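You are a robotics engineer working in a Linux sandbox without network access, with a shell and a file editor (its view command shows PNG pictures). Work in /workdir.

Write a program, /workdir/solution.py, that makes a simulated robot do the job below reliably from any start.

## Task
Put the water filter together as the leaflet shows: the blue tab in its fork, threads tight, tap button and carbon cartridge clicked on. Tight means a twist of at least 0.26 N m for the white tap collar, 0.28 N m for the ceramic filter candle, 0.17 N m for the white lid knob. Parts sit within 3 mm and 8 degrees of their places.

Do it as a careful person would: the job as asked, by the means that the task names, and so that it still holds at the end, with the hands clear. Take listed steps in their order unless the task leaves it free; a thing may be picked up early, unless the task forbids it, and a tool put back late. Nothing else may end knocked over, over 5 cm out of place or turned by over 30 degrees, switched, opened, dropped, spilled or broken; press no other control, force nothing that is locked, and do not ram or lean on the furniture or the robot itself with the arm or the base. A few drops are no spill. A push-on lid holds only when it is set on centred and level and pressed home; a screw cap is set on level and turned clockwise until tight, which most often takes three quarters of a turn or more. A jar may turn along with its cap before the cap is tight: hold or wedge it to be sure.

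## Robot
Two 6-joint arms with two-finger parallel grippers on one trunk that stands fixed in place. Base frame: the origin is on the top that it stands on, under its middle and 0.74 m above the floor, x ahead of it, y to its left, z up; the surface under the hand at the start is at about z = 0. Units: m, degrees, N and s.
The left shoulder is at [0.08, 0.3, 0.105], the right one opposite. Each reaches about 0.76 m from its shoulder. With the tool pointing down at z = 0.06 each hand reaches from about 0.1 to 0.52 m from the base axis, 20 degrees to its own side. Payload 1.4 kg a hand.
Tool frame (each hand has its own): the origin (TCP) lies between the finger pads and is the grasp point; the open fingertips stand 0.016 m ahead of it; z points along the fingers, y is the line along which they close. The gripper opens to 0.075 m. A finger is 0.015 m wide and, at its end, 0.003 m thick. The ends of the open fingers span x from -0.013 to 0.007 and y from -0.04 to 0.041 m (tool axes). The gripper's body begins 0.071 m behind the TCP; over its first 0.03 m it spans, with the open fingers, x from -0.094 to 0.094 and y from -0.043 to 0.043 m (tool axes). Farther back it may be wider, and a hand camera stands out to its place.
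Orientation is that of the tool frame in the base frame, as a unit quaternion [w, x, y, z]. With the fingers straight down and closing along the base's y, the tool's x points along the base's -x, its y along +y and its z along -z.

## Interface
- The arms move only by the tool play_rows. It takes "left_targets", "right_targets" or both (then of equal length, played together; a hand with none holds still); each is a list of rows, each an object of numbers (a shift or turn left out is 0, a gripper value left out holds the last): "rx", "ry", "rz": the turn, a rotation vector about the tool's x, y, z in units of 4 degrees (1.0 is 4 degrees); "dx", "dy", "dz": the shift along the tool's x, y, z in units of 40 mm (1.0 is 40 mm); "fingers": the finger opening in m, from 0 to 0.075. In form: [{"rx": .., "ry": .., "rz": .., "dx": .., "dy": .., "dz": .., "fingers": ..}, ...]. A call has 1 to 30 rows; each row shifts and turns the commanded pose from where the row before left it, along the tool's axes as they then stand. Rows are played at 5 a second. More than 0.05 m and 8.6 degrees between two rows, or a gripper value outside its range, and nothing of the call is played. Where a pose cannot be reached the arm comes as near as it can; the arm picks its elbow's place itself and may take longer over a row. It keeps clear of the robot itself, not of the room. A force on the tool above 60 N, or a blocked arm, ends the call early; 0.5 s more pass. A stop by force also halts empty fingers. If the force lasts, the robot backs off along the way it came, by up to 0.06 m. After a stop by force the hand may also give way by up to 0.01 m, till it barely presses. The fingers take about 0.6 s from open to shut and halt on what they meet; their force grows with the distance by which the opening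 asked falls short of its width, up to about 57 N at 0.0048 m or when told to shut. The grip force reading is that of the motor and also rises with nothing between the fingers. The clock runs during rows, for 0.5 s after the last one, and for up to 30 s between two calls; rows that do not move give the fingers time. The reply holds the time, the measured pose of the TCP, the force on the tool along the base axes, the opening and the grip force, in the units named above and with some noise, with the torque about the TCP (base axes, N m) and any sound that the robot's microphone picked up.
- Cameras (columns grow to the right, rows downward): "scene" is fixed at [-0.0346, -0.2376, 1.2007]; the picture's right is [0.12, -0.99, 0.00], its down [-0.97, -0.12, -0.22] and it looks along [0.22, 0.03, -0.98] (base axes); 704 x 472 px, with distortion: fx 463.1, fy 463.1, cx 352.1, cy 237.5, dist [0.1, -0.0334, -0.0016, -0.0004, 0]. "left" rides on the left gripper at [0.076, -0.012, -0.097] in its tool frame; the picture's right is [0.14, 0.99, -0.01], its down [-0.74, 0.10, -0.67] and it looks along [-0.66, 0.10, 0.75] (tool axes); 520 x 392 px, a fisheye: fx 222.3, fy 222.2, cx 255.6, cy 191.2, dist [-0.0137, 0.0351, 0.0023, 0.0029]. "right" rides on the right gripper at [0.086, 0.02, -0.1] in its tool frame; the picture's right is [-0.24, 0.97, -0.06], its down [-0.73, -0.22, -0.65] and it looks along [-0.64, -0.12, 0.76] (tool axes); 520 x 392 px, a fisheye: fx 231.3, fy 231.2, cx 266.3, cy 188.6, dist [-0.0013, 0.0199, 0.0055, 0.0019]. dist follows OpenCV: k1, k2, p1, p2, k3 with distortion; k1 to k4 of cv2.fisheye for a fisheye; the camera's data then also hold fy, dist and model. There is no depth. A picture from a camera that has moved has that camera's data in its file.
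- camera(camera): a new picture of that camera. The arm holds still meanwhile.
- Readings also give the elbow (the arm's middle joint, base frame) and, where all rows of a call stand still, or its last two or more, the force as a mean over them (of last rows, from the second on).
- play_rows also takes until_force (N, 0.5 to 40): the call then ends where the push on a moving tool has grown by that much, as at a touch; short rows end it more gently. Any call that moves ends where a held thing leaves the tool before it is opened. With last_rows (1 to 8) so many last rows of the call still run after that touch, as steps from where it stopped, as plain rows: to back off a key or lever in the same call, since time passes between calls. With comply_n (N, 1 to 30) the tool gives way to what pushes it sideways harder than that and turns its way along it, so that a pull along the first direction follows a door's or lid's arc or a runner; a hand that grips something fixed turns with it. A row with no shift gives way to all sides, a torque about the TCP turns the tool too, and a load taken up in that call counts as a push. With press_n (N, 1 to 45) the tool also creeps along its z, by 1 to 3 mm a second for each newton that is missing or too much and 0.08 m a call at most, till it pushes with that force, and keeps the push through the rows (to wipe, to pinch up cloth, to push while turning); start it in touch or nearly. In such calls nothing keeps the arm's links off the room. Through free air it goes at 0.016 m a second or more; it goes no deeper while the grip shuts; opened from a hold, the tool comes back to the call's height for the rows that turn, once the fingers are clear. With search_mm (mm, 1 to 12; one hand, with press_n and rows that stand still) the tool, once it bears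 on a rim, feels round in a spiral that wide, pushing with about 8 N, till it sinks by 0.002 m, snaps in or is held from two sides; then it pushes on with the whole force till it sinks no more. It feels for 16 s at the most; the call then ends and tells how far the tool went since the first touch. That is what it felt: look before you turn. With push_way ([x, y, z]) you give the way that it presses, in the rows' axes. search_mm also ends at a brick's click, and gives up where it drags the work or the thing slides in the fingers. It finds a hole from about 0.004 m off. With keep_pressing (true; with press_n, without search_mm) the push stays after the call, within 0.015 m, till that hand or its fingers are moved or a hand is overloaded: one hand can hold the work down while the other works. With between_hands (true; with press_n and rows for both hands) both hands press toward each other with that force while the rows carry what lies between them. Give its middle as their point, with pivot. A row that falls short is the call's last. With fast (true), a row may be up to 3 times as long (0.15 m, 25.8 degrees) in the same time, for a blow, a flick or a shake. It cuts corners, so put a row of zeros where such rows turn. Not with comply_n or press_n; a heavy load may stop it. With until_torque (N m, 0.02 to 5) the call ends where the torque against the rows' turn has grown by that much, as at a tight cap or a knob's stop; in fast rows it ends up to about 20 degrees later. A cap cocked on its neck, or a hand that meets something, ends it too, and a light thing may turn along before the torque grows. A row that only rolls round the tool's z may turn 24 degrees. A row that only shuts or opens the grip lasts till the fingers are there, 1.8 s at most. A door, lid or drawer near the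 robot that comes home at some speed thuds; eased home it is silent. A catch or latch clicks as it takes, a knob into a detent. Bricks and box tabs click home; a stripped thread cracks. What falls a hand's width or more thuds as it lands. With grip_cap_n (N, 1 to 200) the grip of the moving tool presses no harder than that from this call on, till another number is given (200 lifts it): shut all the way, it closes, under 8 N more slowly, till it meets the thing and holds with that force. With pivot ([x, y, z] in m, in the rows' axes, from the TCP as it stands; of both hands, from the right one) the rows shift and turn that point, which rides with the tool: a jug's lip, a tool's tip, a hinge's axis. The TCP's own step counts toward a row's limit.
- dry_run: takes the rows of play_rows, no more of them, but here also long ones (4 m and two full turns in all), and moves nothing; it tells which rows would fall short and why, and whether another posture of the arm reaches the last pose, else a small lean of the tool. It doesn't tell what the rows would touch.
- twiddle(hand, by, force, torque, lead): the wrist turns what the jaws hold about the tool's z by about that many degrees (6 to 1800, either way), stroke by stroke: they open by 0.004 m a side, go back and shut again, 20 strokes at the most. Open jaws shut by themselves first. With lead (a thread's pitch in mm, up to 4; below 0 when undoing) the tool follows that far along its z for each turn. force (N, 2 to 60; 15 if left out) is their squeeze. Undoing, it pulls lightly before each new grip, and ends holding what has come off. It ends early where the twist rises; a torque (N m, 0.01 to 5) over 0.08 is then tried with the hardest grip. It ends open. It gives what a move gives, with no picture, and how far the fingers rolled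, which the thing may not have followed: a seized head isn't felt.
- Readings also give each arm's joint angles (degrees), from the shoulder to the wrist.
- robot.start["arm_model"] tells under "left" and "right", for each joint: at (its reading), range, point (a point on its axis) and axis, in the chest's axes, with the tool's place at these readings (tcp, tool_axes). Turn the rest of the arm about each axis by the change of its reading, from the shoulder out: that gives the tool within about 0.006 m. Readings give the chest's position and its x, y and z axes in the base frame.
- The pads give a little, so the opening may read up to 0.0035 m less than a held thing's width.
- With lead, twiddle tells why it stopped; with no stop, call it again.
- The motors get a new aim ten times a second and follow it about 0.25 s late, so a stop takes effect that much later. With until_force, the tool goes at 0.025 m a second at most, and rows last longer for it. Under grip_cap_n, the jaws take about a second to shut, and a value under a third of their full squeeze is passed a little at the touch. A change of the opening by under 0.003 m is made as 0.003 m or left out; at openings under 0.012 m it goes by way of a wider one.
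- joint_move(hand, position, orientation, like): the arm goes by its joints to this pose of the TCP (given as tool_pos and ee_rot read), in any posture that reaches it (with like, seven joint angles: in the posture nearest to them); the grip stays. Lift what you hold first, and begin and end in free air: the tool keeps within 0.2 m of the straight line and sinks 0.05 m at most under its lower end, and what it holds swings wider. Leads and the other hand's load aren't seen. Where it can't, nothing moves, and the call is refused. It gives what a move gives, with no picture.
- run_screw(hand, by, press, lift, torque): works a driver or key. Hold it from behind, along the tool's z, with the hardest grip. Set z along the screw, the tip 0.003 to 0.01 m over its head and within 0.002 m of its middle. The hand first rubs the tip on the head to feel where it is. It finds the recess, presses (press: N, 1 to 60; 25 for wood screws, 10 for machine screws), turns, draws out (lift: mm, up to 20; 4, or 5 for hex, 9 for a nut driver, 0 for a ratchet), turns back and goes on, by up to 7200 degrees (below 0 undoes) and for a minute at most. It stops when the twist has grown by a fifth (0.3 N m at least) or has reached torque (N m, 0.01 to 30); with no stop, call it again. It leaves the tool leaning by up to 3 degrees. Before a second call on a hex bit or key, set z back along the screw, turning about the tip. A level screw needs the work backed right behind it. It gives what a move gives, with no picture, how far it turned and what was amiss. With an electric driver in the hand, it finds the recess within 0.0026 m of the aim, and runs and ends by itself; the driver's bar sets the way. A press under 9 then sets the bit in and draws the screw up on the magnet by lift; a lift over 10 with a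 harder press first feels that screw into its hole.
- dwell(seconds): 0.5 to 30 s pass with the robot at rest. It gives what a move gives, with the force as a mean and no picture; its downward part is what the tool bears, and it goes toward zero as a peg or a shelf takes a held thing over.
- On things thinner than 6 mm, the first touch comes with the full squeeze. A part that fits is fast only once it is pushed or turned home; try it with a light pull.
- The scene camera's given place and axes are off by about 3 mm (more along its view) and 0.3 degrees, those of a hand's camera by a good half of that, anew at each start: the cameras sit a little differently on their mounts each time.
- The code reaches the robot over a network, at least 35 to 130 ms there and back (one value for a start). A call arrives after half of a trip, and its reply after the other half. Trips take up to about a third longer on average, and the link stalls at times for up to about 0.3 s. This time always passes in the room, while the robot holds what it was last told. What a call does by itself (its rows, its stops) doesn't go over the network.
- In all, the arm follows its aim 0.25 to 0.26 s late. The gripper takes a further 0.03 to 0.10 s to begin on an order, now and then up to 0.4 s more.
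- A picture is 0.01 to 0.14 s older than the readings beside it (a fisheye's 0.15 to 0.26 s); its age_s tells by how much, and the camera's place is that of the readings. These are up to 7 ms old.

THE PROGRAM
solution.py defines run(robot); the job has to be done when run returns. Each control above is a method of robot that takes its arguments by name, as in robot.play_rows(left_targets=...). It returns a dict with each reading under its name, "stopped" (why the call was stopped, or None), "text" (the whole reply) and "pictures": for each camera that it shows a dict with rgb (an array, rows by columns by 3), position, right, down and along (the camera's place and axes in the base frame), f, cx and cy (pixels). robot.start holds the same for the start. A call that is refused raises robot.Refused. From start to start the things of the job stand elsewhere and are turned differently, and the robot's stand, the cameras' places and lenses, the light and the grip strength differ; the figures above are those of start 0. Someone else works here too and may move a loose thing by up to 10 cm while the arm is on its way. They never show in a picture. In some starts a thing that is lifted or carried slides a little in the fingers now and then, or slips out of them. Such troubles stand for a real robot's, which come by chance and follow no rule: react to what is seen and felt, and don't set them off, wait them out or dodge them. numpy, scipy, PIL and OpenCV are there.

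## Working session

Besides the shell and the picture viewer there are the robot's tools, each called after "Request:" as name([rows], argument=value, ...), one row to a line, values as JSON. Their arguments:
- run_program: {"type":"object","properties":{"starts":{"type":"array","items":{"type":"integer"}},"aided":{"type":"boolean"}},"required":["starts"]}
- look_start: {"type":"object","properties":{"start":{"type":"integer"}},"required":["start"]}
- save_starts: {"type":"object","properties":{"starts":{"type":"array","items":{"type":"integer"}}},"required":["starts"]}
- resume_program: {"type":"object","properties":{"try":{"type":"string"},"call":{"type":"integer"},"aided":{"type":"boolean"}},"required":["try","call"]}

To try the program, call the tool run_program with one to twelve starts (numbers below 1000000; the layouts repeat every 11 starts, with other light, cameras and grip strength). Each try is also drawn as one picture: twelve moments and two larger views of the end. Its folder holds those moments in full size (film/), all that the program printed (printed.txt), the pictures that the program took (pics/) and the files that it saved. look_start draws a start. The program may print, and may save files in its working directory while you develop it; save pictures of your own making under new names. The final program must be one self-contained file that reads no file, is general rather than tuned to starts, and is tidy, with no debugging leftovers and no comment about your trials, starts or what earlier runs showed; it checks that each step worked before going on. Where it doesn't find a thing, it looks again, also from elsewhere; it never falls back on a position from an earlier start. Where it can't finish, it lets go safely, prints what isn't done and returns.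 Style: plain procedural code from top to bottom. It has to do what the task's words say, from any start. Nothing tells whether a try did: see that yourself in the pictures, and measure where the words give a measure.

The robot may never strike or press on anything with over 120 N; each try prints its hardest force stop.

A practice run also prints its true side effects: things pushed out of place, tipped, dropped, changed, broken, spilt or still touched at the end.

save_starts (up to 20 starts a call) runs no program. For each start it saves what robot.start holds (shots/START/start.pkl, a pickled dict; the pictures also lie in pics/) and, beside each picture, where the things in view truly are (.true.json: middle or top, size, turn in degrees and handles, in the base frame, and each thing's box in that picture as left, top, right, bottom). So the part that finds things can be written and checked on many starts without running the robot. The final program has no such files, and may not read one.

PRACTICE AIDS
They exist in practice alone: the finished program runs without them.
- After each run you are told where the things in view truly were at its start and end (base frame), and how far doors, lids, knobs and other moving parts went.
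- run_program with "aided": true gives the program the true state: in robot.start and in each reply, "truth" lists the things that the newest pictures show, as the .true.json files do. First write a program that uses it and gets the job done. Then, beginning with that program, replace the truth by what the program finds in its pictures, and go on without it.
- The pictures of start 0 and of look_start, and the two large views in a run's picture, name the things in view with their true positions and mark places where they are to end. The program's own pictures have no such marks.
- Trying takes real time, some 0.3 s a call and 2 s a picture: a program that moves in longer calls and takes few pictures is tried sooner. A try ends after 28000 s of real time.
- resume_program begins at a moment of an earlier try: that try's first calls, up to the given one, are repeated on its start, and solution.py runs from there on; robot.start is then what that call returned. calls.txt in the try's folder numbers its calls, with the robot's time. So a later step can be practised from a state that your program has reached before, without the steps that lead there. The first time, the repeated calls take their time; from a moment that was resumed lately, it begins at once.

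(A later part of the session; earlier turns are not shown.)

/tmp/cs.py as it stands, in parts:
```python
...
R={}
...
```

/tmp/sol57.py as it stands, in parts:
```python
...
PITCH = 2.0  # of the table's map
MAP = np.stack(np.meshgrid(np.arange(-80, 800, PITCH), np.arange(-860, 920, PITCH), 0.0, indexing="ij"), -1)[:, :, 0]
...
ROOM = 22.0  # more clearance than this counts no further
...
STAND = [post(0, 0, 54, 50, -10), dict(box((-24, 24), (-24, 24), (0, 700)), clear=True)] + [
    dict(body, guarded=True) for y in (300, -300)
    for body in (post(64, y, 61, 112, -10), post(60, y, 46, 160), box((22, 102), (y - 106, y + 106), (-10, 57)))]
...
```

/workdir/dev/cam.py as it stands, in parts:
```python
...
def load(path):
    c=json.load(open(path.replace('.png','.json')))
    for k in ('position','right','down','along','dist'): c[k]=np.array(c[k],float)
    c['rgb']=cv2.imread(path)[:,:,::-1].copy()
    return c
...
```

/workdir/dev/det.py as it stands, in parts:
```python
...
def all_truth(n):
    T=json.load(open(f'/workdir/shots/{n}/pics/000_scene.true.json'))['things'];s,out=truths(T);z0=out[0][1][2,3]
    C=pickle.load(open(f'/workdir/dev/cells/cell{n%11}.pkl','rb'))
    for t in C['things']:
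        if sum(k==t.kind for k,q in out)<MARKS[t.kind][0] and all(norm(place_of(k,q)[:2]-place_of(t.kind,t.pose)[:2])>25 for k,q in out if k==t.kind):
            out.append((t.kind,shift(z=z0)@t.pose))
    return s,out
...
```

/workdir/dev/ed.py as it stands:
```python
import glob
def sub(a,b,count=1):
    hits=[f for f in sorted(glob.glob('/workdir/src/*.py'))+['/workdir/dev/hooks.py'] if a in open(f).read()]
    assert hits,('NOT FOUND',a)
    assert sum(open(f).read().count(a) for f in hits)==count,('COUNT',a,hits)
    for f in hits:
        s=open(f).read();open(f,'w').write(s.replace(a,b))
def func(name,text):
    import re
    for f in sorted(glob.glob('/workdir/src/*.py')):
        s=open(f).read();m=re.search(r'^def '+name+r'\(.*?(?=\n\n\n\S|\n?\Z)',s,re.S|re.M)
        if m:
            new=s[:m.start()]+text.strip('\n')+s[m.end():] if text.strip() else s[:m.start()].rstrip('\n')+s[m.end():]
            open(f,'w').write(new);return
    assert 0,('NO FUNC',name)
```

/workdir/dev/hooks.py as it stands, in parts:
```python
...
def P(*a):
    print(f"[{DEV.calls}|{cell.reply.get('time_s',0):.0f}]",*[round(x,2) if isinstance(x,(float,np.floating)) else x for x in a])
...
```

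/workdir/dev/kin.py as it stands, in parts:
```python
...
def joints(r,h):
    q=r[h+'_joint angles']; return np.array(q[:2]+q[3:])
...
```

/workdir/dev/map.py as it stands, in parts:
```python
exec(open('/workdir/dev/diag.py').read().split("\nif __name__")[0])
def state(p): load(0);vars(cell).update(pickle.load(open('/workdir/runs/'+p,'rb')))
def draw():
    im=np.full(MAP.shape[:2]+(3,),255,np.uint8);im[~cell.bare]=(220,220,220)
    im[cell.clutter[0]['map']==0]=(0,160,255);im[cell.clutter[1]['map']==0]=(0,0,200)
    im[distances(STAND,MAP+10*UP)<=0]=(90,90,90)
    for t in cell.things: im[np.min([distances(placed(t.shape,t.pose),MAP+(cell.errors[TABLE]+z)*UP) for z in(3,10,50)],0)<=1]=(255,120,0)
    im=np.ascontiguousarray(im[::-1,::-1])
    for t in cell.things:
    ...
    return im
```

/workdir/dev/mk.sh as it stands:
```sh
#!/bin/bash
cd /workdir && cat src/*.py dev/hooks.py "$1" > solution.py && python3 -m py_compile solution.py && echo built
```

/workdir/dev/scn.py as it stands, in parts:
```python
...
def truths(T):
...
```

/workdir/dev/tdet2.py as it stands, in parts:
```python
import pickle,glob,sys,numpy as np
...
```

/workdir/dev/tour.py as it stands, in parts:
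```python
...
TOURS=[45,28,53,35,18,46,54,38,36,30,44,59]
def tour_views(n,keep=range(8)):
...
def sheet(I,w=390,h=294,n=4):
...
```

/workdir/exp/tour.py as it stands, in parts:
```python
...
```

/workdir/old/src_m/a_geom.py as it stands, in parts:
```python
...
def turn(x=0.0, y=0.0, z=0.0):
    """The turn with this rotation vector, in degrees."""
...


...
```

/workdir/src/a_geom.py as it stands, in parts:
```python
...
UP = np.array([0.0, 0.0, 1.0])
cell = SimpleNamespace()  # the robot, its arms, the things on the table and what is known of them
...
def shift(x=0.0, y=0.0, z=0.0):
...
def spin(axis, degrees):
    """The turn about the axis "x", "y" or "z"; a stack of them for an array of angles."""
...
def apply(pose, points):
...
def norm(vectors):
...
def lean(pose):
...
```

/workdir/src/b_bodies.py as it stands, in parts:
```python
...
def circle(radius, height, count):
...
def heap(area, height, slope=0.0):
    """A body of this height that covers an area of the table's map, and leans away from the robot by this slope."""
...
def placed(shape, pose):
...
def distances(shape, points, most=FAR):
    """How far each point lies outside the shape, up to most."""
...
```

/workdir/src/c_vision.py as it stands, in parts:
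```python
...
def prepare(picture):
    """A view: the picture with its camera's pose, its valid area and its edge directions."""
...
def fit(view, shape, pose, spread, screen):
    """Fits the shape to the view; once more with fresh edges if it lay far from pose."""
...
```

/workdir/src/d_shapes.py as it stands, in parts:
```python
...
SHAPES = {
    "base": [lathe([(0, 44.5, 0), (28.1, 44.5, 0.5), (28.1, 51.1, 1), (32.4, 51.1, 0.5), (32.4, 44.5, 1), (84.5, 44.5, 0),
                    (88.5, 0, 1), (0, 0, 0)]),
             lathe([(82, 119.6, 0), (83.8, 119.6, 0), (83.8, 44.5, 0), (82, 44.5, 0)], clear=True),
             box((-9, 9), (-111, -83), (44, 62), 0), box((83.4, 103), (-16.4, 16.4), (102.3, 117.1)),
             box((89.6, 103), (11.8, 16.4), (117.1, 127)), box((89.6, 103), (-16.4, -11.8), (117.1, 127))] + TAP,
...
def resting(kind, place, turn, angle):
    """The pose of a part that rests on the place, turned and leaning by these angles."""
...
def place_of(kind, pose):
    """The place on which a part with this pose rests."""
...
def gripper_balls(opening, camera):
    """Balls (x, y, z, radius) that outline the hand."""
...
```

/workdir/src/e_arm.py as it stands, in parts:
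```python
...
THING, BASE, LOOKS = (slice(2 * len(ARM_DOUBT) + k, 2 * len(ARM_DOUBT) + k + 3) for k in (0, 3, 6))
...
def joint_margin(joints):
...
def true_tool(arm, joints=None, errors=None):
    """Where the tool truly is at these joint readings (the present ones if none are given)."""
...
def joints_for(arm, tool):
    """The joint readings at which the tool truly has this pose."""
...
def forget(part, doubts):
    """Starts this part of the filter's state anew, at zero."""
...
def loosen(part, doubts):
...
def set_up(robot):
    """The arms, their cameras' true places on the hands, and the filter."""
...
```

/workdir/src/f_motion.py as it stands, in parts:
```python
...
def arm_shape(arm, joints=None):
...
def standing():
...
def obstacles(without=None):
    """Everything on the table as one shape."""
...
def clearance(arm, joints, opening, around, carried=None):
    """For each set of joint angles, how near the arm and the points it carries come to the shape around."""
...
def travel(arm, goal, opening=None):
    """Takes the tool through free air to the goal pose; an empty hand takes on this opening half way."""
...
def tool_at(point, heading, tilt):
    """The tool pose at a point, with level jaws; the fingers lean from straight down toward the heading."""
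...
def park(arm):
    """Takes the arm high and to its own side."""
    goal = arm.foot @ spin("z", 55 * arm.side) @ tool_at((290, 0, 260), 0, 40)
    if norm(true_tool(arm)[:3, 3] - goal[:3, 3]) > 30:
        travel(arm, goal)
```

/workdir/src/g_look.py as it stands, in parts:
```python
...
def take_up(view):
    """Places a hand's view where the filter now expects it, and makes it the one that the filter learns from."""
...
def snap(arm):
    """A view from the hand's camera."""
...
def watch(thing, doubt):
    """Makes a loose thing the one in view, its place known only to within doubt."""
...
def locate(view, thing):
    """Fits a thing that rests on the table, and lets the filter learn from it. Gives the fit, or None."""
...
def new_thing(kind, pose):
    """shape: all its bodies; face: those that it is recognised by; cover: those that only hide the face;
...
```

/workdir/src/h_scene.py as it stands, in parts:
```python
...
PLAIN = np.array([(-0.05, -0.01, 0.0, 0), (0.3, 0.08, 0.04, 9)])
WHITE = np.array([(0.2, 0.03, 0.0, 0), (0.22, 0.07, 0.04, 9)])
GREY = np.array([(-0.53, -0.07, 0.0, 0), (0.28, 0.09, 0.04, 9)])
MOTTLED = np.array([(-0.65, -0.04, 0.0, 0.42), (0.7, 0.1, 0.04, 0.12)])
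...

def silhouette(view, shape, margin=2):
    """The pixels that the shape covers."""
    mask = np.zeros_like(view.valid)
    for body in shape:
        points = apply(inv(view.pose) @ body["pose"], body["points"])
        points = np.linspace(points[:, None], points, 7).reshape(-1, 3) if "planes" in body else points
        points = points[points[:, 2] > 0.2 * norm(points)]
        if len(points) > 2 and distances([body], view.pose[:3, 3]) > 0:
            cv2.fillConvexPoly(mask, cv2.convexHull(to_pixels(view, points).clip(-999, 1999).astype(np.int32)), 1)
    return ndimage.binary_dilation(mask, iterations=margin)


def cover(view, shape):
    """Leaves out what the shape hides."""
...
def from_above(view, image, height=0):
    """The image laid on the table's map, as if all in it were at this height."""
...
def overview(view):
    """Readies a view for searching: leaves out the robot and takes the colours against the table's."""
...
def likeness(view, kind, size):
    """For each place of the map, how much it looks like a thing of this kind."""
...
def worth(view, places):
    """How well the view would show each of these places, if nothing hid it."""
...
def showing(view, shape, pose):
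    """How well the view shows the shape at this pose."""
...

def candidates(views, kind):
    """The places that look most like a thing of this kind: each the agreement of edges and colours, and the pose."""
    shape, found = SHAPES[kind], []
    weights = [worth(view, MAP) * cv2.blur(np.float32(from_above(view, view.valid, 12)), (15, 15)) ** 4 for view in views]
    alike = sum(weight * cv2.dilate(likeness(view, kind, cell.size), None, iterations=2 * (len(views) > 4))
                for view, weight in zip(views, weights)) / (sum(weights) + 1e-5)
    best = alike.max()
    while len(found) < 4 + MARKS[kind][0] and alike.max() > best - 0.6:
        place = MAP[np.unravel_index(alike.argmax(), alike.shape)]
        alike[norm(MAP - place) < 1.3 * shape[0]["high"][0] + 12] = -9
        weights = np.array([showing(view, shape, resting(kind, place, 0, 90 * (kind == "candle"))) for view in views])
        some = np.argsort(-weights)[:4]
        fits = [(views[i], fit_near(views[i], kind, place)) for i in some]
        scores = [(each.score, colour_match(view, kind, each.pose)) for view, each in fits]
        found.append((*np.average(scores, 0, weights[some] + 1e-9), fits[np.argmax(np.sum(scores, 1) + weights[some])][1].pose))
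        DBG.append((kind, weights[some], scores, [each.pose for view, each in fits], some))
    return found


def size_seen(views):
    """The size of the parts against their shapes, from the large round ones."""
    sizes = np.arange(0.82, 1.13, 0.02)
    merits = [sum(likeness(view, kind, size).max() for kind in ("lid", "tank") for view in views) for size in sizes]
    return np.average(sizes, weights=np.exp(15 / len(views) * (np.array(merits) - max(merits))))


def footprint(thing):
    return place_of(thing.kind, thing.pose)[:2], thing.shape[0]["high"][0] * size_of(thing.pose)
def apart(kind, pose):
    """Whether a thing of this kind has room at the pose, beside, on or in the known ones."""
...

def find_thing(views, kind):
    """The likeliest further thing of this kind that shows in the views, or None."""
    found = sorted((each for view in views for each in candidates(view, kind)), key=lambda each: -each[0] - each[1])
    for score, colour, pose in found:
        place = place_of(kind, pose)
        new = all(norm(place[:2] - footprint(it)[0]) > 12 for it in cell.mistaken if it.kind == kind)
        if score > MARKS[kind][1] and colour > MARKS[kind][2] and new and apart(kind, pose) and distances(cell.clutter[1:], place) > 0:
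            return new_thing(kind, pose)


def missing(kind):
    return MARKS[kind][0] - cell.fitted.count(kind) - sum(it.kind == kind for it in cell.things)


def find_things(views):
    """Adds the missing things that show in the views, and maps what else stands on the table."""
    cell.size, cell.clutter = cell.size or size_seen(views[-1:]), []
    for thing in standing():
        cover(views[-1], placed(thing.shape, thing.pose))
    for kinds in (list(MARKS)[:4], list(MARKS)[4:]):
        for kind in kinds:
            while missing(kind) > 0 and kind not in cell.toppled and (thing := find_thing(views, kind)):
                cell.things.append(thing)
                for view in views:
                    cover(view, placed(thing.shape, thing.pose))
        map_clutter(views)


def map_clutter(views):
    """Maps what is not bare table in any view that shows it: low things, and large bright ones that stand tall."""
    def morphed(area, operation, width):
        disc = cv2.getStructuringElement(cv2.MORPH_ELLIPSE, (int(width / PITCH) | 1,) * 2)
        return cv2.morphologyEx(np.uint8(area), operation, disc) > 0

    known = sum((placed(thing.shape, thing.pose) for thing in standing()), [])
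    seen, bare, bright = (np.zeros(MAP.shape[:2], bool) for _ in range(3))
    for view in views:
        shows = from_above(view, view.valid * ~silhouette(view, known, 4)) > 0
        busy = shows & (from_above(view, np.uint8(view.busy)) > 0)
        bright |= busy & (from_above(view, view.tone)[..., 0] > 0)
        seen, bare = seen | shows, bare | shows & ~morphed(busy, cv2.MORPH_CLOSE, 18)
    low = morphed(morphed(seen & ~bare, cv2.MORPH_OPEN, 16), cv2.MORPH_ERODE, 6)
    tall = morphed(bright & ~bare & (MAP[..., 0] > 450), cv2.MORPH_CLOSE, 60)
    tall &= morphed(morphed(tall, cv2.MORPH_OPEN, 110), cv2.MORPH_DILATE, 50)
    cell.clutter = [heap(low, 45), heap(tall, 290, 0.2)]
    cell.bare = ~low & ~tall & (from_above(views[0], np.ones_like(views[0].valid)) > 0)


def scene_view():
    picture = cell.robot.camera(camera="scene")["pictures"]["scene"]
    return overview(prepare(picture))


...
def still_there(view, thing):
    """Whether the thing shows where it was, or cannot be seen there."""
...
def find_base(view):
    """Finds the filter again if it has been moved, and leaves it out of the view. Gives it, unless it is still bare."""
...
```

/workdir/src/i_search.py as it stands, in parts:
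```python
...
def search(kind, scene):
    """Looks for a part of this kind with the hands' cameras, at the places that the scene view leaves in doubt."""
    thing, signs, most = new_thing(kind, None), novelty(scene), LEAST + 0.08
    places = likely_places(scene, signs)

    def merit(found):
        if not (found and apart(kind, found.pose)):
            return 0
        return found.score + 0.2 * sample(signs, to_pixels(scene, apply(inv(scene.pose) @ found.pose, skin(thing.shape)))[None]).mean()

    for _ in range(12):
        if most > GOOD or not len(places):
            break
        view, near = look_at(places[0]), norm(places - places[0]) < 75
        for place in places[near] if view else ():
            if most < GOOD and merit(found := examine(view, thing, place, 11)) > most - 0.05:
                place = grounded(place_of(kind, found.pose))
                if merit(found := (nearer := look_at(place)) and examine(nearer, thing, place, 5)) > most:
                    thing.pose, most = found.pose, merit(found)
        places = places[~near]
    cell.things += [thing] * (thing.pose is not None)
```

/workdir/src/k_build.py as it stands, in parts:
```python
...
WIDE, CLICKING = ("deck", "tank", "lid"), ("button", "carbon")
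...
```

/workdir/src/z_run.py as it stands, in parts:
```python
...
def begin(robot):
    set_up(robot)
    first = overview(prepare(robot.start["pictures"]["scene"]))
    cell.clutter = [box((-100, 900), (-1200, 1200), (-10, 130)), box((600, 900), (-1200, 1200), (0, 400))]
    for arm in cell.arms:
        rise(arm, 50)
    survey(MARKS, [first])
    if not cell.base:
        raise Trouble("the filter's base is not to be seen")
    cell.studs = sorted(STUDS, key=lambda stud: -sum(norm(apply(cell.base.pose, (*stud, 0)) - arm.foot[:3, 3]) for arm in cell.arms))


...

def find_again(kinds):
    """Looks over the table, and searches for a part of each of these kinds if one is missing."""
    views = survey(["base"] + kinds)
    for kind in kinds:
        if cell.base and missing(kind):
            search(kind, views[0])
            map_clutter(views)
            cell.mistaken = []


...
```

```bash
cd /workdir; cat > /tmp/e.py <<'E'
exec(open('/workdir/dev/ed.py').read())
s=open('src/h_scene.py').read()
a=s.index("GREY = np.array");b=s.index("def silhouette")
sub(s[a:b],'''GREY = np.array([(-0.4, -0.05, 0.0, 0), (0.35, 0.09, 0.04, 9)])
STEEL = np.array([(-0.3, -0.12, 0.0, 0.22), (0.5, 0.2, 0.05, 0.13)])
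MOTTLED = np.array([(-0.65, -0.04, 0.0, 0.42), (0.8, 0.14, 0.05, 0.13)])
BLACK = np.array([(-1.25, -0.12, 0.0, 0), (0.3, 0.12, 0.05, 9)])
HOLE = np.array([(-1.6, -0.2, 0.0, 0), (0.55, 0.3, 0.12, 9)])
BLUE = np.array([(-0.47, -0.96, -0.06, 0), (0.35, 0.25, 0.12, 9)])
MESH = np.array([(-0.7, -0.45, -0.03, 0), (0.8, 0.2, 0.08, 9)])
GLASS = np.array([(-0.15, -0.15, 0.01, 0), (0.25, 0.12, 0.05, 9)])
RED = np.array([(-0.6, 0.42, -0.14, 0), (0.3, 0.25, 0.08, 9)])
CLAY = np.array([(0.12, 0.27, 0.02, 0), (0.3, 0.11, 0.04, 9)])
# For each kind: how many there are, the least agreement of its edges and of its colours, its circles
# (radius, height) that show from above, and circles of colour. The kinds that are hardest to mistake come first.
MARKS = {
    "base": (1, 0.42, 0.5, [(84.1, 44.9), (32, 51.3), (83.8, 120.3)], [(82, 85, GLASS)]),
    "lid": (1, 0.4, 0.4, [(86.8, 10)], [(35, 18, BLUE), (72, 14, BLUE)]),
    "deck": (1, 0.35, 0.55, [(79.9, 18.4), (87, 10)], [(25, 18.4, WHITE), (65, 18.4, WHITE)]),
    "tank": (1, 0.42, 0.5, [(83.4, 116.4), (83.4, 0)], [(82, 58, GLASS)]),
    "sleeve": (3, 0.45, 0.5, [(22.9, 69), (20.2, 69)], [(12, 69, MESH), (21.5, 69, MESH), (12, 25, MESH)]),
    "washer": (3, 0.6, 0.55, [(16.8, 3), (5.9, 3)], [(11.5, 4.5, BLACK), (1, 2, GREY), (24, 0, PLAIN)]),
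    "button": (1, 0.6, 0.55, [(13.4, 14.6)], [(2, 18, BLUE), (8, 17, BLUE), (28, 0, PLAIN)]),
    "candle": (3, 0.3, 0.5, [], [(4, 37, CLAY), (14, 28, CLAY), (58, 0, PLAIN)]),
    "collar": (1, 0.58, 0.55, [(15.8, 20.3), (5.2, 20.3)], [(11, 20.3, WHITE), (1, 20.3, HOLE)]),
    "seal": (1, 0.5, 0.5, [(14.9, 3), (10.8, 3)], [(12.8, 4.6, RED), (22, 0, PLAIN), (2, 0, GREY)]),
    "knob": (1, 0.55, 0.6, [(17.3, 24.8)], [(2, 28.5, WHITE), (7, 28, WHITE), (12, 27, WHITE), (34, 0, PLAIN)]),
    "mineral": (1, 0.45, 0.55, [(27.3, 30.6), (12.4, 38)], [(20, 30.6, WHITE), (5, 39.3, WHITE)]),
    "carbon": (1, 0.28, 0.45, [(26.8, 28.4)], [(8, 29.6, MOTTLED), (20, 29.6, MOTTLED), (40, 20, PLAIN)]),
    "spindle": (1, 0.22, 0.5, [(9.3, 37)], [(0, 26, STEEL), (5, 38, STEEL), (0, 52, STEEL), (22, 30, PLAIN)]),
}


''')
sub('''    best = alike.max()
    while len(found) < 4 + MARKS[kind][0] and alike.max() > best - 0.6:
''','''    for place, radius in (footprint(it) for it in standing() if footprint(it)[1] < 60):
        alike[norm(MAP[..., :2] - place) < radius + 5] = -9
    best = alike.max()
    while len(found) < 5 + MARKS[kind][0] and alike.max() > best - 0.7:
''')
sub('''    shape, found = SHAPES[kind], []
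    weights = [worth''','''    shape, found = SHAPES[kind], []
    weights = [worth''')
sub("< 1.3 * shape[0][\"high\"][0] + 12] = -9","< 1.3 * shape[0][\"high\"][0] + 12] = -9")
func('size_seen','''
def size_seen(views):
    """The size of the parts against their shapes, from the large round ones."""
    sizes = np.arange(0.82, 1.13, 0.02)
    merits = np.array([[likeness(view, kind, size).max() for size in sizes] for kind in ("lid", "tank") for view in views])
    clearest = np.argsort(merits.max(1) - np.median(merits, 1))[-5:]
    return np.average(sizes, weights=np.exp(8 * merits[clearest].sum(0)))
''')
s=open('src/h_scene.py').read()
a=s.index("def find_thing(views");b=s.index("def scene_view")
sub(s[a:b],'''def missing(kind):
    return MARKS[kind][0] - cell.fitted.count(kind) - sum(it.kind == kind for it in cell.things)


def believed(kind, found):
    """The poses of those candidates that may be further things of this kind, the likeliest first."""
    for score, colour, pose in sorted(found, key=lambda each: -each[0] * each[1]):
        place = place_of(kind, pose)
        new = all(norm(place[:2] - footprint(it)[0]) > 12 for it in cell.mistaken if it.kind == kind)
        if score > MARKS[kind][1] and colour > MARKS[kind][2] and new and apart(kind, pose):
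            yield pose


def register(views, thing):
    """Lets the filter learn from a large thing in the hands' views that show it, and places them all anew."""
    shows = [showing(view, thing.shape, thing.pose) for view in views]
    for i in np.argsort(shows)[::-1]:
        if shows[i] > 0.008:
            locate(take_up(views[i]), thing)
    for view in views:
        take_up(view)


def find_bare_base(scene, views):
    """Finds the base in the view that shows it best, while the hands' views do not agree yet."""
    found = [each for view in [scene] + views for each in candidates([view], "base", 1)]
    for pose in list(believed("base", found))[:1]:
        overhead = fit(scene, SHAPES["base"], pose, np.eye(6)[:, (0, 1, 5)] * (25, 25, 3), [])
        cell.base = new_thing("base", overhead.pose if overhead.score > 0.4 else pose)
        cell.things.append(cell.base)
        forget(BASE, [8, 8, 3] if overhead.score > 0.4 else [25, 25, 4])
        register(views, cell.base)


def find_things(scene, views):
    """Adds the missing things that show in the scene view and the hands' views, and maps what else stands on the table."""
    doubt, first = cell.doubt.copy(), not cell.size
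    cell.size = cell.size or size_seen([scene] + views[1::2])
    if missing("base"):
        find_bare_base(scene, views)
    for view in [scene] + views:
        cover(view, sum((placed(thing.shape, thing.pose) for thing in standing()), []))
    for kind in [kind for kind in list(MARKS)[1:] if kind not in cell.toppled]:
        while missing(kind) > 0 and (poses := list(believed(kind, candidates([scene] + views, kind)))):
            cell.things.append(thing := new_thing(kind, poses[0]))
            if first and kind in WIDE:
                watch(thing, 8)
                register(views, thing)
            for view in [scene] + views:
                cover(view, placed(thing.shape, thing.pose))
    cell.doubt += 0.1 * doubt * first  # looks from close by count for more than these
    map_clutter([scene] + views)


def morphed(area, operation, width):
    disc = cv2.getStructuringElement(cv2.MORPH_ELLIPSE, (int(width / PITCH) | 1,) * 2)
    return cv2.morphologyEx(np.uint8(area), operation, disc) > 0


def map_clutter(views):
    """Maps what is not bare table in most views that show it: low things, and large bright ones that stand tall."""
    known = sum((placed(thing.shape, thing.pose) for thing in standing()), [])
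    seen, taken, bright = (np.zeros(MAP.shape[:2]) for _ in range(3))
    for view in views:
        shows = from_above(view, view.valid * ~silhouette(view, known, 5)) > 0
        busy, weight = shows & (from_above(view, np.uint8(view.busy)) > 0), shows * np.sqrt(worth(view, MAP))
        bright += weight * morphed(busy & (from_above(view, view.tone)[..., 0] > 0), cv2.MORPH_CLOSE, 60)
        seen, taken = seen + weight, taken + weight * morphed(busy, cv2.MORPH_CLOSE, 24)
    low = morphed(morphed(taken > 0.7 * seen + 0.02, cv2.MORPH_OPEN, 14), cv2.MORPH_ERODE, 4)
    tall = (bright > 0.6 * seen) & (MAP[..., 0] > 450)
    tall &= morphed(morphed(tall, cv2.MORPH_OPEN, 110), cv2.MORPH_DILATE, 50)
    cell.clutter, cell.bare = [heap(low, 45), heap(tall, 290, 0.2)], ~low & ~tall


''')
sub("def candidates(views, kind):","def candidates(views, kind, most=6):")
sub("len(found) < 5 + MARKS[kind][0] and","len(found) < most and")
func('survey','''
def swung(arm, heading, out=270, height=250):
    """A tool pose high over the table, with the arm swung so far to its own side."""
    return arm.foot @ spin("z", heading * arm.side) @ tool_at((out, 0, height), 0, 42)


def tour():
    """Views of the whole table from the cameras of the empty hands, as they swing over it in turn."""
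    views = []
    for arm in [arm for arm in cell.arms if not arm.load]:
        for count, heading in enumerate(range(-80, 80, 26)):
            goals = np.array([swung(arm, heading, (240, 400)[count % 2], height) for height in (325, 350)]) @ spin("z", 100 * arm.side)
            for goal in goals[merits(arm, goals, (0,), 0, obstacles()) > 10][:1]:
                travel(arm, goal, 0)
                views.append(overview(snap(arm)))
        travel(arm, swung(arm, 105))
    return views


def survey():
    """Looks over the table with the arms swung aside, and drops the things that are gone.
    The hands' cameras then look for all that is missing. Gives the scene view."""
    for arm in cell.arms:
        travel(arm, swung(arm, 105))
    scene = scene_view()
    cell.first_view = cell.first_view or scene
    kept = [arm.load for arm in cell.arms] + [find_base(scene)] if cell.base else []
    cell.things = [it for it in cell.things if any(it is each for each in kept) or still_there(scene, it)]
    cell.base = None if missing("base") else cell.base
    if any(missing(kind) > (bool(cell.loose) and kind == cell.loose.kind) for kind in set(MARKS) - cell.toppled):
        find_things(scene, tour())
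    cover(scene, sum((placed(thing.shape, thing.pose) for thing in standing()), []))
    loosen(BASE, [8, 8, 2])
    return scene
''')
sub('''    goal = arm.foot @ spin("z", 55 * arm.side) @ tool_at((290, 0, 260), 0, 40)
''','''    goal = arm.foot @ spin("z", 55 * arm.side) @ tool_at((290, 0, 260), 0, 40)
''')
sub('''    first = overview(prepare(robot.start["pictures"]["scene"]))
''','')
sub("survey(MARKS, [first])","survey()")
func('find_again','''
def find_again(kinds):
    """Looks over the table, and searches for a part of each of these kinds if one is missing."""
    scene = survey()
    for kind in kinds:
        if cell.base and missing(kind):
            search(kind, scene)
            cell.mistaken, cell.toppled = [], cell.toppled - {kind}
''')
sub('''    cell.things += [thing] * (thing.pose is not None)
''','''    if thing.pose is not None:
        cell.things.append(thing)
        under = distances(placed(thing.shape, thing.pose), MAP + place_of(kind, thing.pose) * UP + 3 * UP) < 14
        cell.clutter[0] = heap((cell.clutter[0]["map"] == 0) & ~under, 45)
''')
E
python3 /tmp/e.py; cat > dev/tsur.py <<'E'
# whole first survey on the recorded tours
exec(open('/workdir/dev/tour.py').read())
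exec('def draw'+open('/workdir/dev/map.py').read().split('def draw')[1])
_c=candidates
def candidates(views,kind,*a):
    o=_c(views,kind,*a)
    if len(views)>1:
        for sc,col,pose in o:
            p=place_of(kind,pose);d,k,q=min(((norm(p[:2]-place_of(k,q)[:2]),k,q) for k,q in T),key=lambda x:x[0])
            if apart(kind,pose): R.append(dict(n=n,kind=kind,score=sc,colour=float(col),pose=pose,true=k==kind and d<20,near=k if d<40 else '',d=d))
    return o
if __name__=='__main__':
  for n in map(int,sys.argv[1:]):
    t0=time.time();V=tour_views(n,range(7));s,T=all_truth(n);R=[];DBG=[]
    T=[(k,resting(k,q[:3,3],0,90) if k=='candle' and lean(q)<45 else q) for k,q in T if not setattr(cell,'size',s)];cell.size=None
    find_things(V[1],V[2:]);E=[]
    for t in cell.things: E.append((min(norm(place_of(t.kind,t.pose)[:2]-place_of(k,q)[:2]) for k,q in T if k==t.kind),t.kind))
    print(n,f'{time.time()-t0:.0f}s size {cell.size/s:.3f} missing',[k for k in MARKS if missing(k)],'med %.0f'%np.median([e for e,k in E]),*[f'{k}{e:.0f}' for e,k in sorted(E)[-3:]],flush=True)
    pickle.dump(R,open(f'/tmp/tdet{n}.pkl','wb'));cv2.imwrite(f'/tmp/map{n}.png',draw());pickle.dump((cell.errors,cell.doubt,cell.things,cell.size),open(f'/tmp/sur{n}.pkl','wb'))
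E
export OMP_NUM_THREADS=1; (python3 dev/tsur.py 45 28 53 35 & python3 dev/tsur.py 54 38 36 30; wait) 2>&1 | tail -12
```

```text
45 89s size 0.997 missing ['sleeve'] med 5 candle7 spindle8 carbon12
54 98s size 0.991 missing [] med 2 washer4 candle5 button9
Traceback (most recent call last):
  File "/workdir/dev/tsur.py", line 17, in <module>
    for t in cell.things: E.append((min(norm(place_of(t.kind,t.pose)[:2]-place_of(k,q)[:2]) for k,q in T if k==t.kind),t.kind))
                                    ~~~^^^^^^^^^^^^^^^^^^^^^^^^^^^^^^^^^^^^^^^^^^^^^^^^^^^^^^^^^^^^^^^^^^^^^^^^^^^^^^^
ValueError: min() iterable argument is empty
38 97s size 0.995 missing [] med 2 sleeve4 carbon5 candle7
36 101s size 0.999 missing ['sleeve'] med 3 spindle6 candle7 seal10
30 97s size 0.990 missing [] med 3 candle18 spindle695 carbon832
```

```bash
cd /workdir; cat >> dev/tour.py <<'E'
def all_truth(n):
    D=pickle.load(open(f'/workdir/runs/067_start{n}/tour.pkl','rb'));L=[]
    for s in D['shots']:
        for t in s['truth'] or []:
            if not any(u['name']==t['name'] and norm(np.subtract(u['centre'],t['centre']))<0.015 for u in L): L.append(t)
    s,T=truths(L);z0=T[0][1][2,3]
    return s,[(k,shift(z=-z0)@q) for k,q in T]
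E
cat > /tmp/t6.py <<'E'
exec(open('/workdir/dev/tour.py').read())
for n in TOURS:
    s,T=all_truth(n);print(n,[(k,sum(a==k for a,q in T)) for k in MARKS if sum(a==k for a,q in T)!=MARKS[k][0]],end=' ')
E
python3 /tmp/t6.py; rm /tmp/cal*.pkl /tmp/tdet{28,53,35,18,46,44,59}.pkl; echo; python3 dev/tdet2.py sleeve carbon spindle seal; python3 dev/tcrop.py sleeve 45 36 53 18 && cp /tmp/v.jpg /tmp/v1.jpg; python3 dev/tcrop.py carbon 45 36 53 18 30 28; python3 -c "
import cv2,numpy as np
cv2.imwrite('/tmp/v.jpg',np.vstack([cv2.imread('/tmp/v1.jpg'),cv2.imread('/tmp/v.jpg')]))"
```

```text
45 [('candle', 1), ('knob', 0)] 28 [('knob', 0)] 53 [('candle', 1), ('knob', 0)] 35 [('knob', 0)] 18 [('candle', 0), ('knob', 0)] 46 [('candle', 2), ('knob', 0)] 54 [('candle', 1), ('knob', 0)] 38 [('candle', 0), ('knob', 0)] 36 [('candle', 1), ('knob', 0)] 30 [('candle', 0), ('knob', 0)] 44 [('candle', 0), ('knob', 0)] 59 [('candle', 0), ('knob', 0)] 
sleeve med 0.87/0.58 min 0.66/0.37 d6 T 45:0.66/0.45 45:0.86/0.37 36:0.87/0.50 | F 54:0.16/0.81(744,-850) 54:0.16/0.81(744,-850) 54:0.16/0.81(744,-850) 54:0.09/0.85(792,-858)
seal med 0.83/0.80 min 0.70/0.72 d10 T 54:0.70/0.76 45:0.86/0.72 38:0.80/0.83 | F 38:0.84/0.27(371,-598) 38:0.82/0.28(460,-546) 36:0.83/0.25(439,-784) 38:0.46/0.55(butt)
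carbon med 0.56/0.70 min 0.38/0.65 d12 T 30:0.38/0.72 36:0.54/0.65 45:0.56/0.70 | F 30:0.62/0.49(80,-398) 30:0.55/0.41(186,-495) 36:0.59/0.36(267,-509) 36:0.51/0.40(139,-629)
spindle med 0.48/0.87 min 0.35/0.77 d8 T 38:0.46/0.77 30:0.35/0.88 54:0.55/0.80 | F 30:0.45/0.77(193,-487) 30:0.34/0.78(253,-478) 30:0.34/0.74(198,-576) 36:0.25/0.81(275,-506)
```

View /tmp/v.jpg

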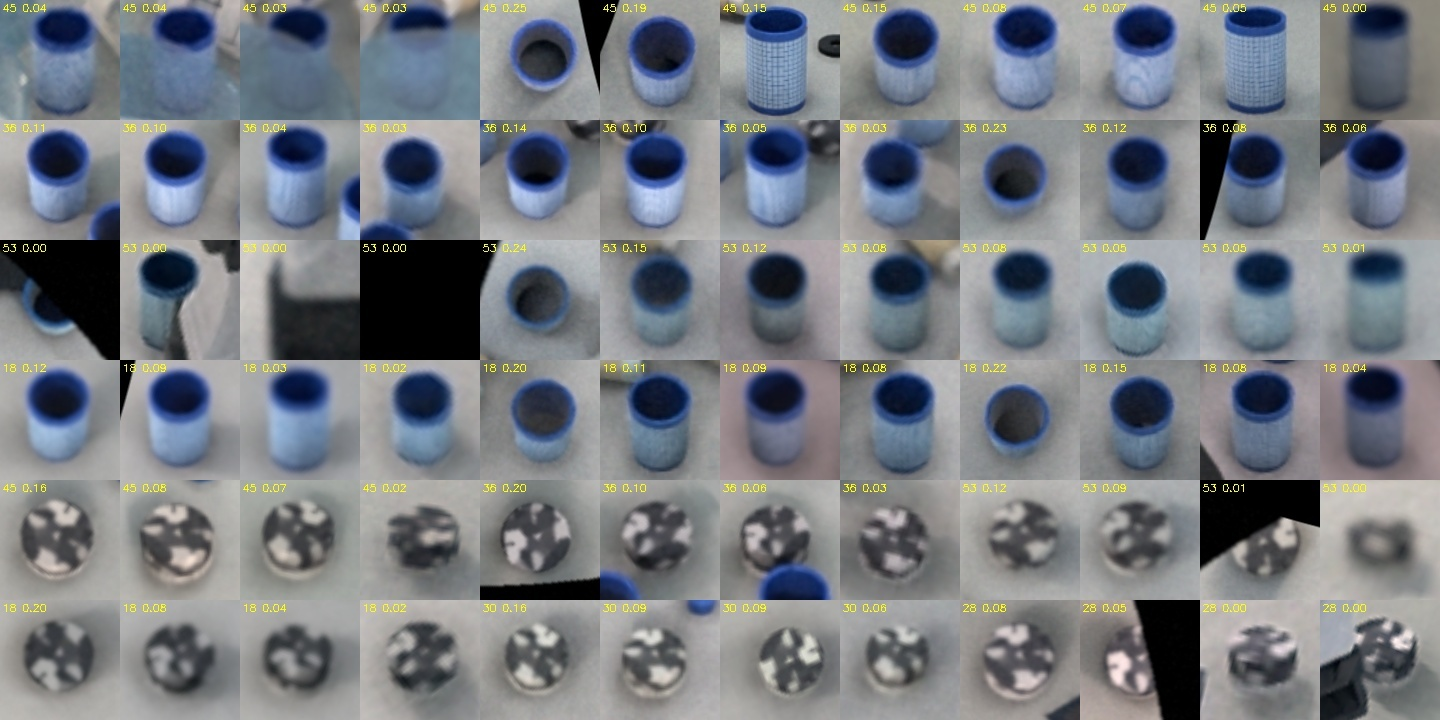

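```bash
cd /workdir; cat > /tmp/t7.py <<'E'
exec(open('/workdir/dev/tour.py').read())
import copy
def cov(n,goals):
    D=pickle.load(open(f'/workdir/runs/067_start{n}/tour.pkl','rb'));set_up(SimpleNamespace(start=D['start']));W=[];info=[]
    for a in cell.arms: a.joints=joints_for(a,swung(a,105));a.opening=0
    for a in cell.arms:
        v0=prepare(D['start']['pictures'][a.name])
        for g in goals(a):
            a.joints=joints_for(a,g);v=copy.deepcopy(v0);v.pose=g@a.mount;cover(v,arm_shape(cell.arms[0])+arm_shape(cell.arms[1])+STAND)
            W.append(worth(v,MAP)*cv2.erode(from_above(v,v.valid,0)&from_above(v,v.valid,60),np.ones((21,21))))
            b=gripper_balls(0,a.mount[:3,3]);p=apply(g,b[:,:3])
            info.append((joint_margin(a.joints),(p[:,2]-b[:,3]).min(),p[:,0].max(),v.pose[2,3],lean(v.pose),clearance(a,a.joints[None],0,STAND)[0]))
        a.joints=joints_for(a,swung(a,105))
    W=-np.sort(-np.array(W),0);info=np.array(info);print('margin,low,xmax,camz,look,clear',info.min(0).round(),info.max(0).round())
    im=np.uint8(np.clip(np.stack([W[0]/0.25,W[1]/0.2,W[2]/0.15],-1),0,1)**0.5*255)[::-1,::-1].copy()
    for m in range(11):
        for t in pickle.load(open(f'/workdir/dev/cells/cell{m}.pkl','rb'))['things']:
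            u=(t.pose[:2,3]-MAP[0,0,:2])/PITCH;cv2.circle(im,(im.shape[1]-int(u[1]),im.shape[0]-int(u[0])),2,(0,0,255),-1)
    return im
def mk(hs,outs,z,tilt,sw,roll):
    return lambda a:[a.foot@spin('z',h*a.side)@tool_at((outs[i%2],0,z),0,tilt[i%2])@spin('x',sw*a.side)@spin('z',roll*a.side) for i,h in enumerate(hs)]
if __name__=='__main__':
  I=[cov(53,g) for g in (mk(range(-80,80,26),(240,400),325,(42,42),0,100),mk(range(-60,110,26),(280,420),290,(25,35),25,100),mk(range(-60,110,26),(280,420),290,(25,35),-25,100),mk(range(-75,90,26),(280,420),290,(25,35),25,-100))]
  sheet(I,667,330,2)
E
python3 /tmp/t7.py
```

```text
margin,low,xmax,camz,look,clear [ 11. 311. 173. 392. 125.  22.] [ 22. 311. 473. 392. 126.  22.]
margin,low,xmax,camz,look,clear [ -2. 274. 100. 330. 111.  22.] [ 13. 275. 472. 337. 113.  22.]
margin,low,xmax,camz,look,clear [ -4. 273. 146. 385. 143.  16.] [ 14. 274. 497. 399. 152.  22.]
margin,low,xmax,camz,look,clear [ -4. 273. 126. 407. 154.  22.] [ 14. 274. 490. 414. 163.  22.]
```

View /tmp/v.jpg

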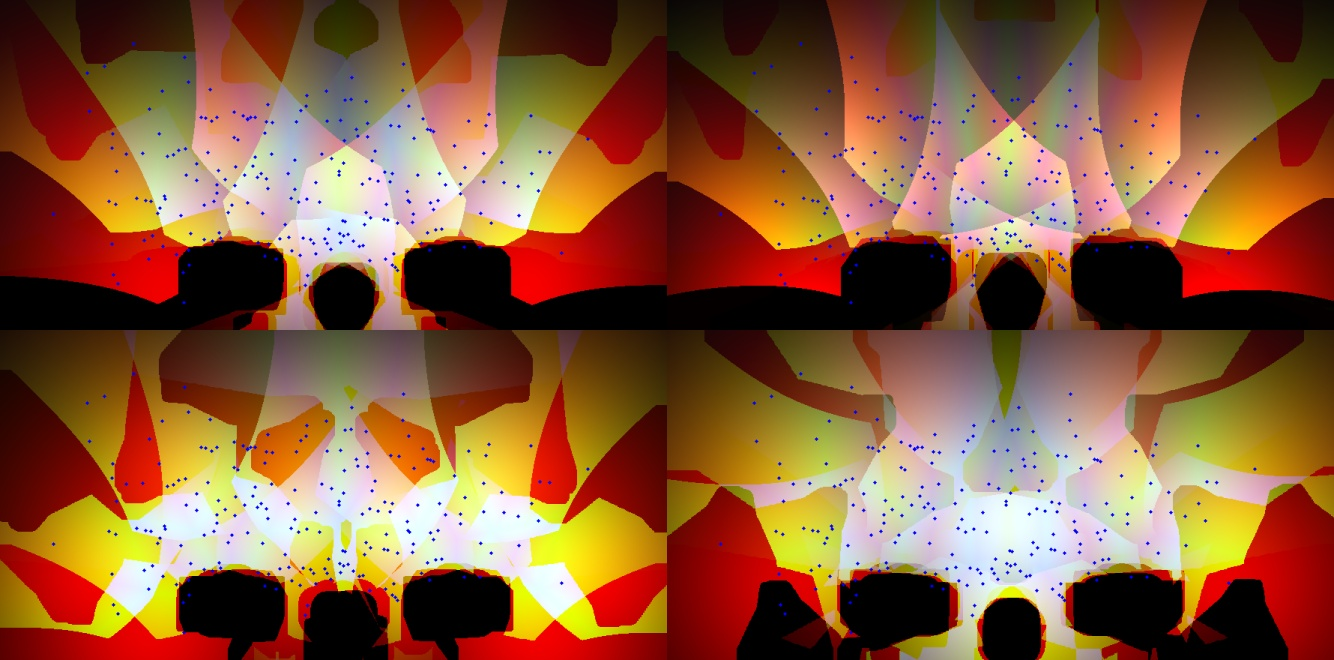

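```bash
cd /workdir; cat > /tmp/t8.py <<'E'
exec(open('/tmp/t7.py').read().split("\nif __name__")[0])
I=[cov(53,g) for g in (mk(range(-70,135,25),(260,410),295,(31,38),-25,100),mk(range(-70,135,25),(400,230),290,(36,32),-20,100))]
sheet(I,667,330,2)
E
python3 /tmp/t8.py
```

```text
margin,low,xmax,camz,look,clear [ -1. 276.  24. 386. 140.  -1.] [ 18. 280. 482. 397. 147.  22.]
margin,low,xmax,camz,look,clear [ -1. 275. -66. 381. 140.  14.] [ 18. 275. 459. 388. 144.  22.]
```

View /tmp/v.jpg

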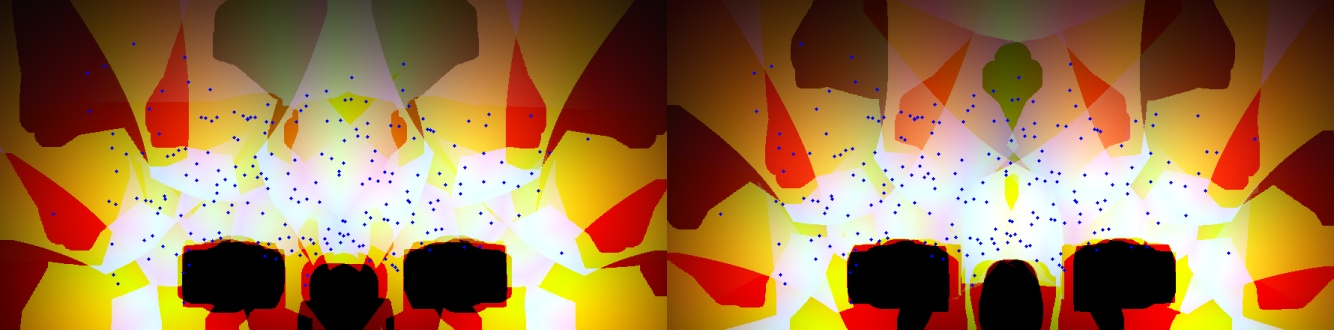

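```bash
cd /workdir; cat > /tmp/t8.py <<'E'
exec(open('/tmp/t7.py').read().split("\nif __name")[0])
def jm(B,hb,A,ha): return lambda a:[true_tool(a,np.array([-h,*q],float)) for q,hs in ((B,hb),(A,ha)) for h in hs]
I=[cov(53,g) for g in (jm((4,60,84,112,-100),range(70,-60,-30),(-24,92,84,66,100),range(-50,130,35)),jm((6,56,84,110,-95),range(65,-60,-28),(-28,94,84,66,100),range(-50,130,29)))]
a=cell.arms[0]
for g in mk((0,0),(260,410),295,(31,38),-25,100)(a)+mk((0,0),(260,410),295,(31,38),25,-100)(a): print(joints_for(a,g).round())
sheet(I,667,330,2)
E
python3 /tmp/t8.py
```

```text
margin,low,xmax,camz,look,clear [  4. 298.  61. 434. 144.  22.] [  4. 339. 438. 453. 160.  22.]
margin,low,xmax,camz,look,clear [  4. 301.  76. 436. 139.  22.] [  4. 344. 444. 450. 159.  22.]
[ 31. -10.  88.  89. 127. -67.]
[ 19.  11.  70.  70. 125. -82.]
[-31. -10.  88.  89.  53.  67.]
[-19.  11.  70.  70.  55.  82.]
```

View /tmp/v.jpg

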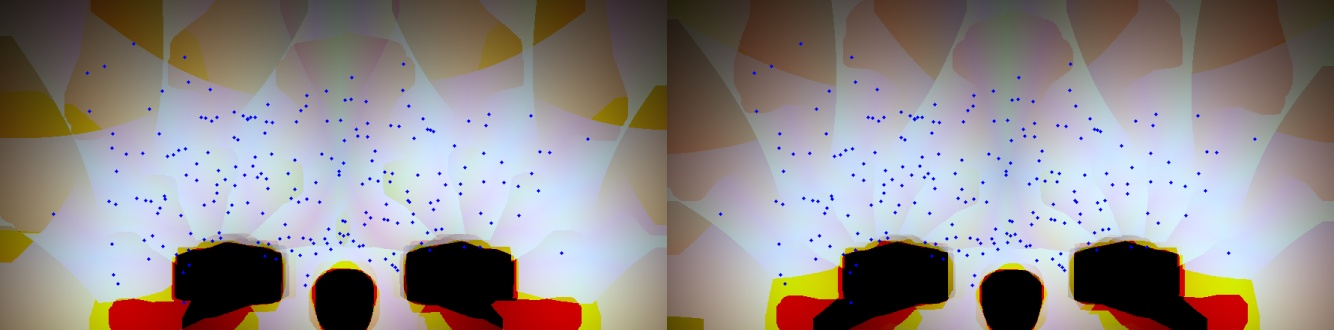

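```bash
cd /workdir; sed -i 's/^I=\[cov.*/I=[cov(53,g) for g in (jm((14,62,84,64,95),range(70,-60,-30),(-14,92,84,120,-85),range(-70,130,35)),jm((14,62,84,114,-100),range(70,-60,-30),(-14,92,84,120,-80),range(-65,130,36)))]/; /^for g in/d' /tmp/t8.py; python3 /tmp/t8.py
```

```text
margin,low,xmax,camz,look,clear [  4. 267.   6. 390. 151.  22.] [  4. 272. 463. 413. 164.  22.]
margin,low,xmax,camz,look,clear [  4. 266. -28. 385. 149.  22.] [  4. 270. 470. 398. 156.  22.]
```

View /tmp/v.jpg

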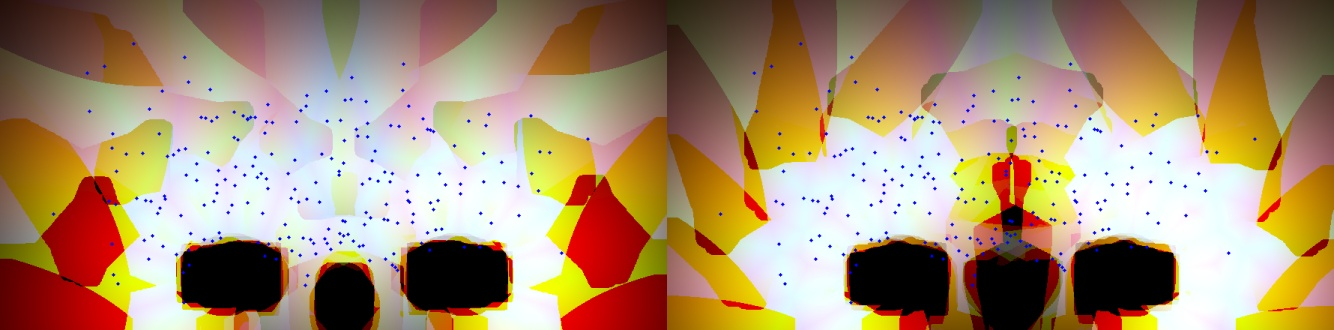

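```bash
cd /workdir; cat > /tmp/e.py <<'E'
exec(open('/workdir/dev/ed.py').read())
func('swung','')
func('tour','''
def tour():
    """Views of the whole table from the cameras of the empty hands: each arm swings in stretched, and out again bent."""
    postures = [(heading, 14, 62, 84, 64, 95) for heading in range(-95, 60, 29)]
    postures += [(heading, -14, 92, 84, 120, -85) for heading in range(50, -130, -35)]
    views = []
    for arm in [arm for arm in cell.arms if not arm.load]:
        for posture in postures:
            joints = np.array([posture, np.subtract(posture, (0, 12, 18, 0, 0, 0))])
            for goal in true_tool(arm, joints)[clearance(arm, joints, 0, obstacles()) == ROOM][:1]:
                travel(arm, goal, 0)
                views.append(overview(snap(arm)))
        park(arm, 105)
    return views
''')
sub("        travel(arm, swung(arm, 105))\n    scene","        park(arm, 105)\n    scene")
func('park','''
def park(arm, heading=55):
    """Takes the arm high and so far to its own side."""
    goal = arm.foot @ spin("z", heading * arm.side) @ tool_at((290, 0, 260), 0, 40)
    if norm(true_tool(arm)[:3, 3] - goal[:3, 3]) > 30:
        travel(arm, goal)
''')
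sub("        DBG.append((kind, weights[some], scores, [each.pose for view, each in fits], some))\n","")
sub("MESH = np.array([(-0.7, -0.45, -0.03, 0), (0.8, 0.2, 0.08, 9)])","MESH = np.array([(-0.7, -0.55, -0.04, 0), (0.6, 0.3, 0.1, 9)])")
sub("[(12, 69, MESH), (21.5, 69, MESH), (12, 25, MESH)]","[(21.5, 68, MESH), (21.5, 50, MESH)]")
E
python3 /tmp/e.py; cat > exp/tour.py <<'E'
def experiment(robot):
    global find_things
    D=dict(start=dict(robot.start),shots=[]);real=robot.r.camera
    def camera(camera):
        r=real(camera=camera)
        D['shots'].append(dict(name=camera,pic=r['pictures'][camera],reply={k:v for k,v in cell.reply.items() if k not in('pictures','truth')},truth=r.get('truth')));return r
    robot.camera=camera
    find_things=lambda *a:None
    try: begin(robot)
    except Trouble as e: P(e)
    pickle.dump(D,open('tour.pkl','wb'))
E
dev/mk.sh exp/tour.py && echo built
```

```text
built
built
```

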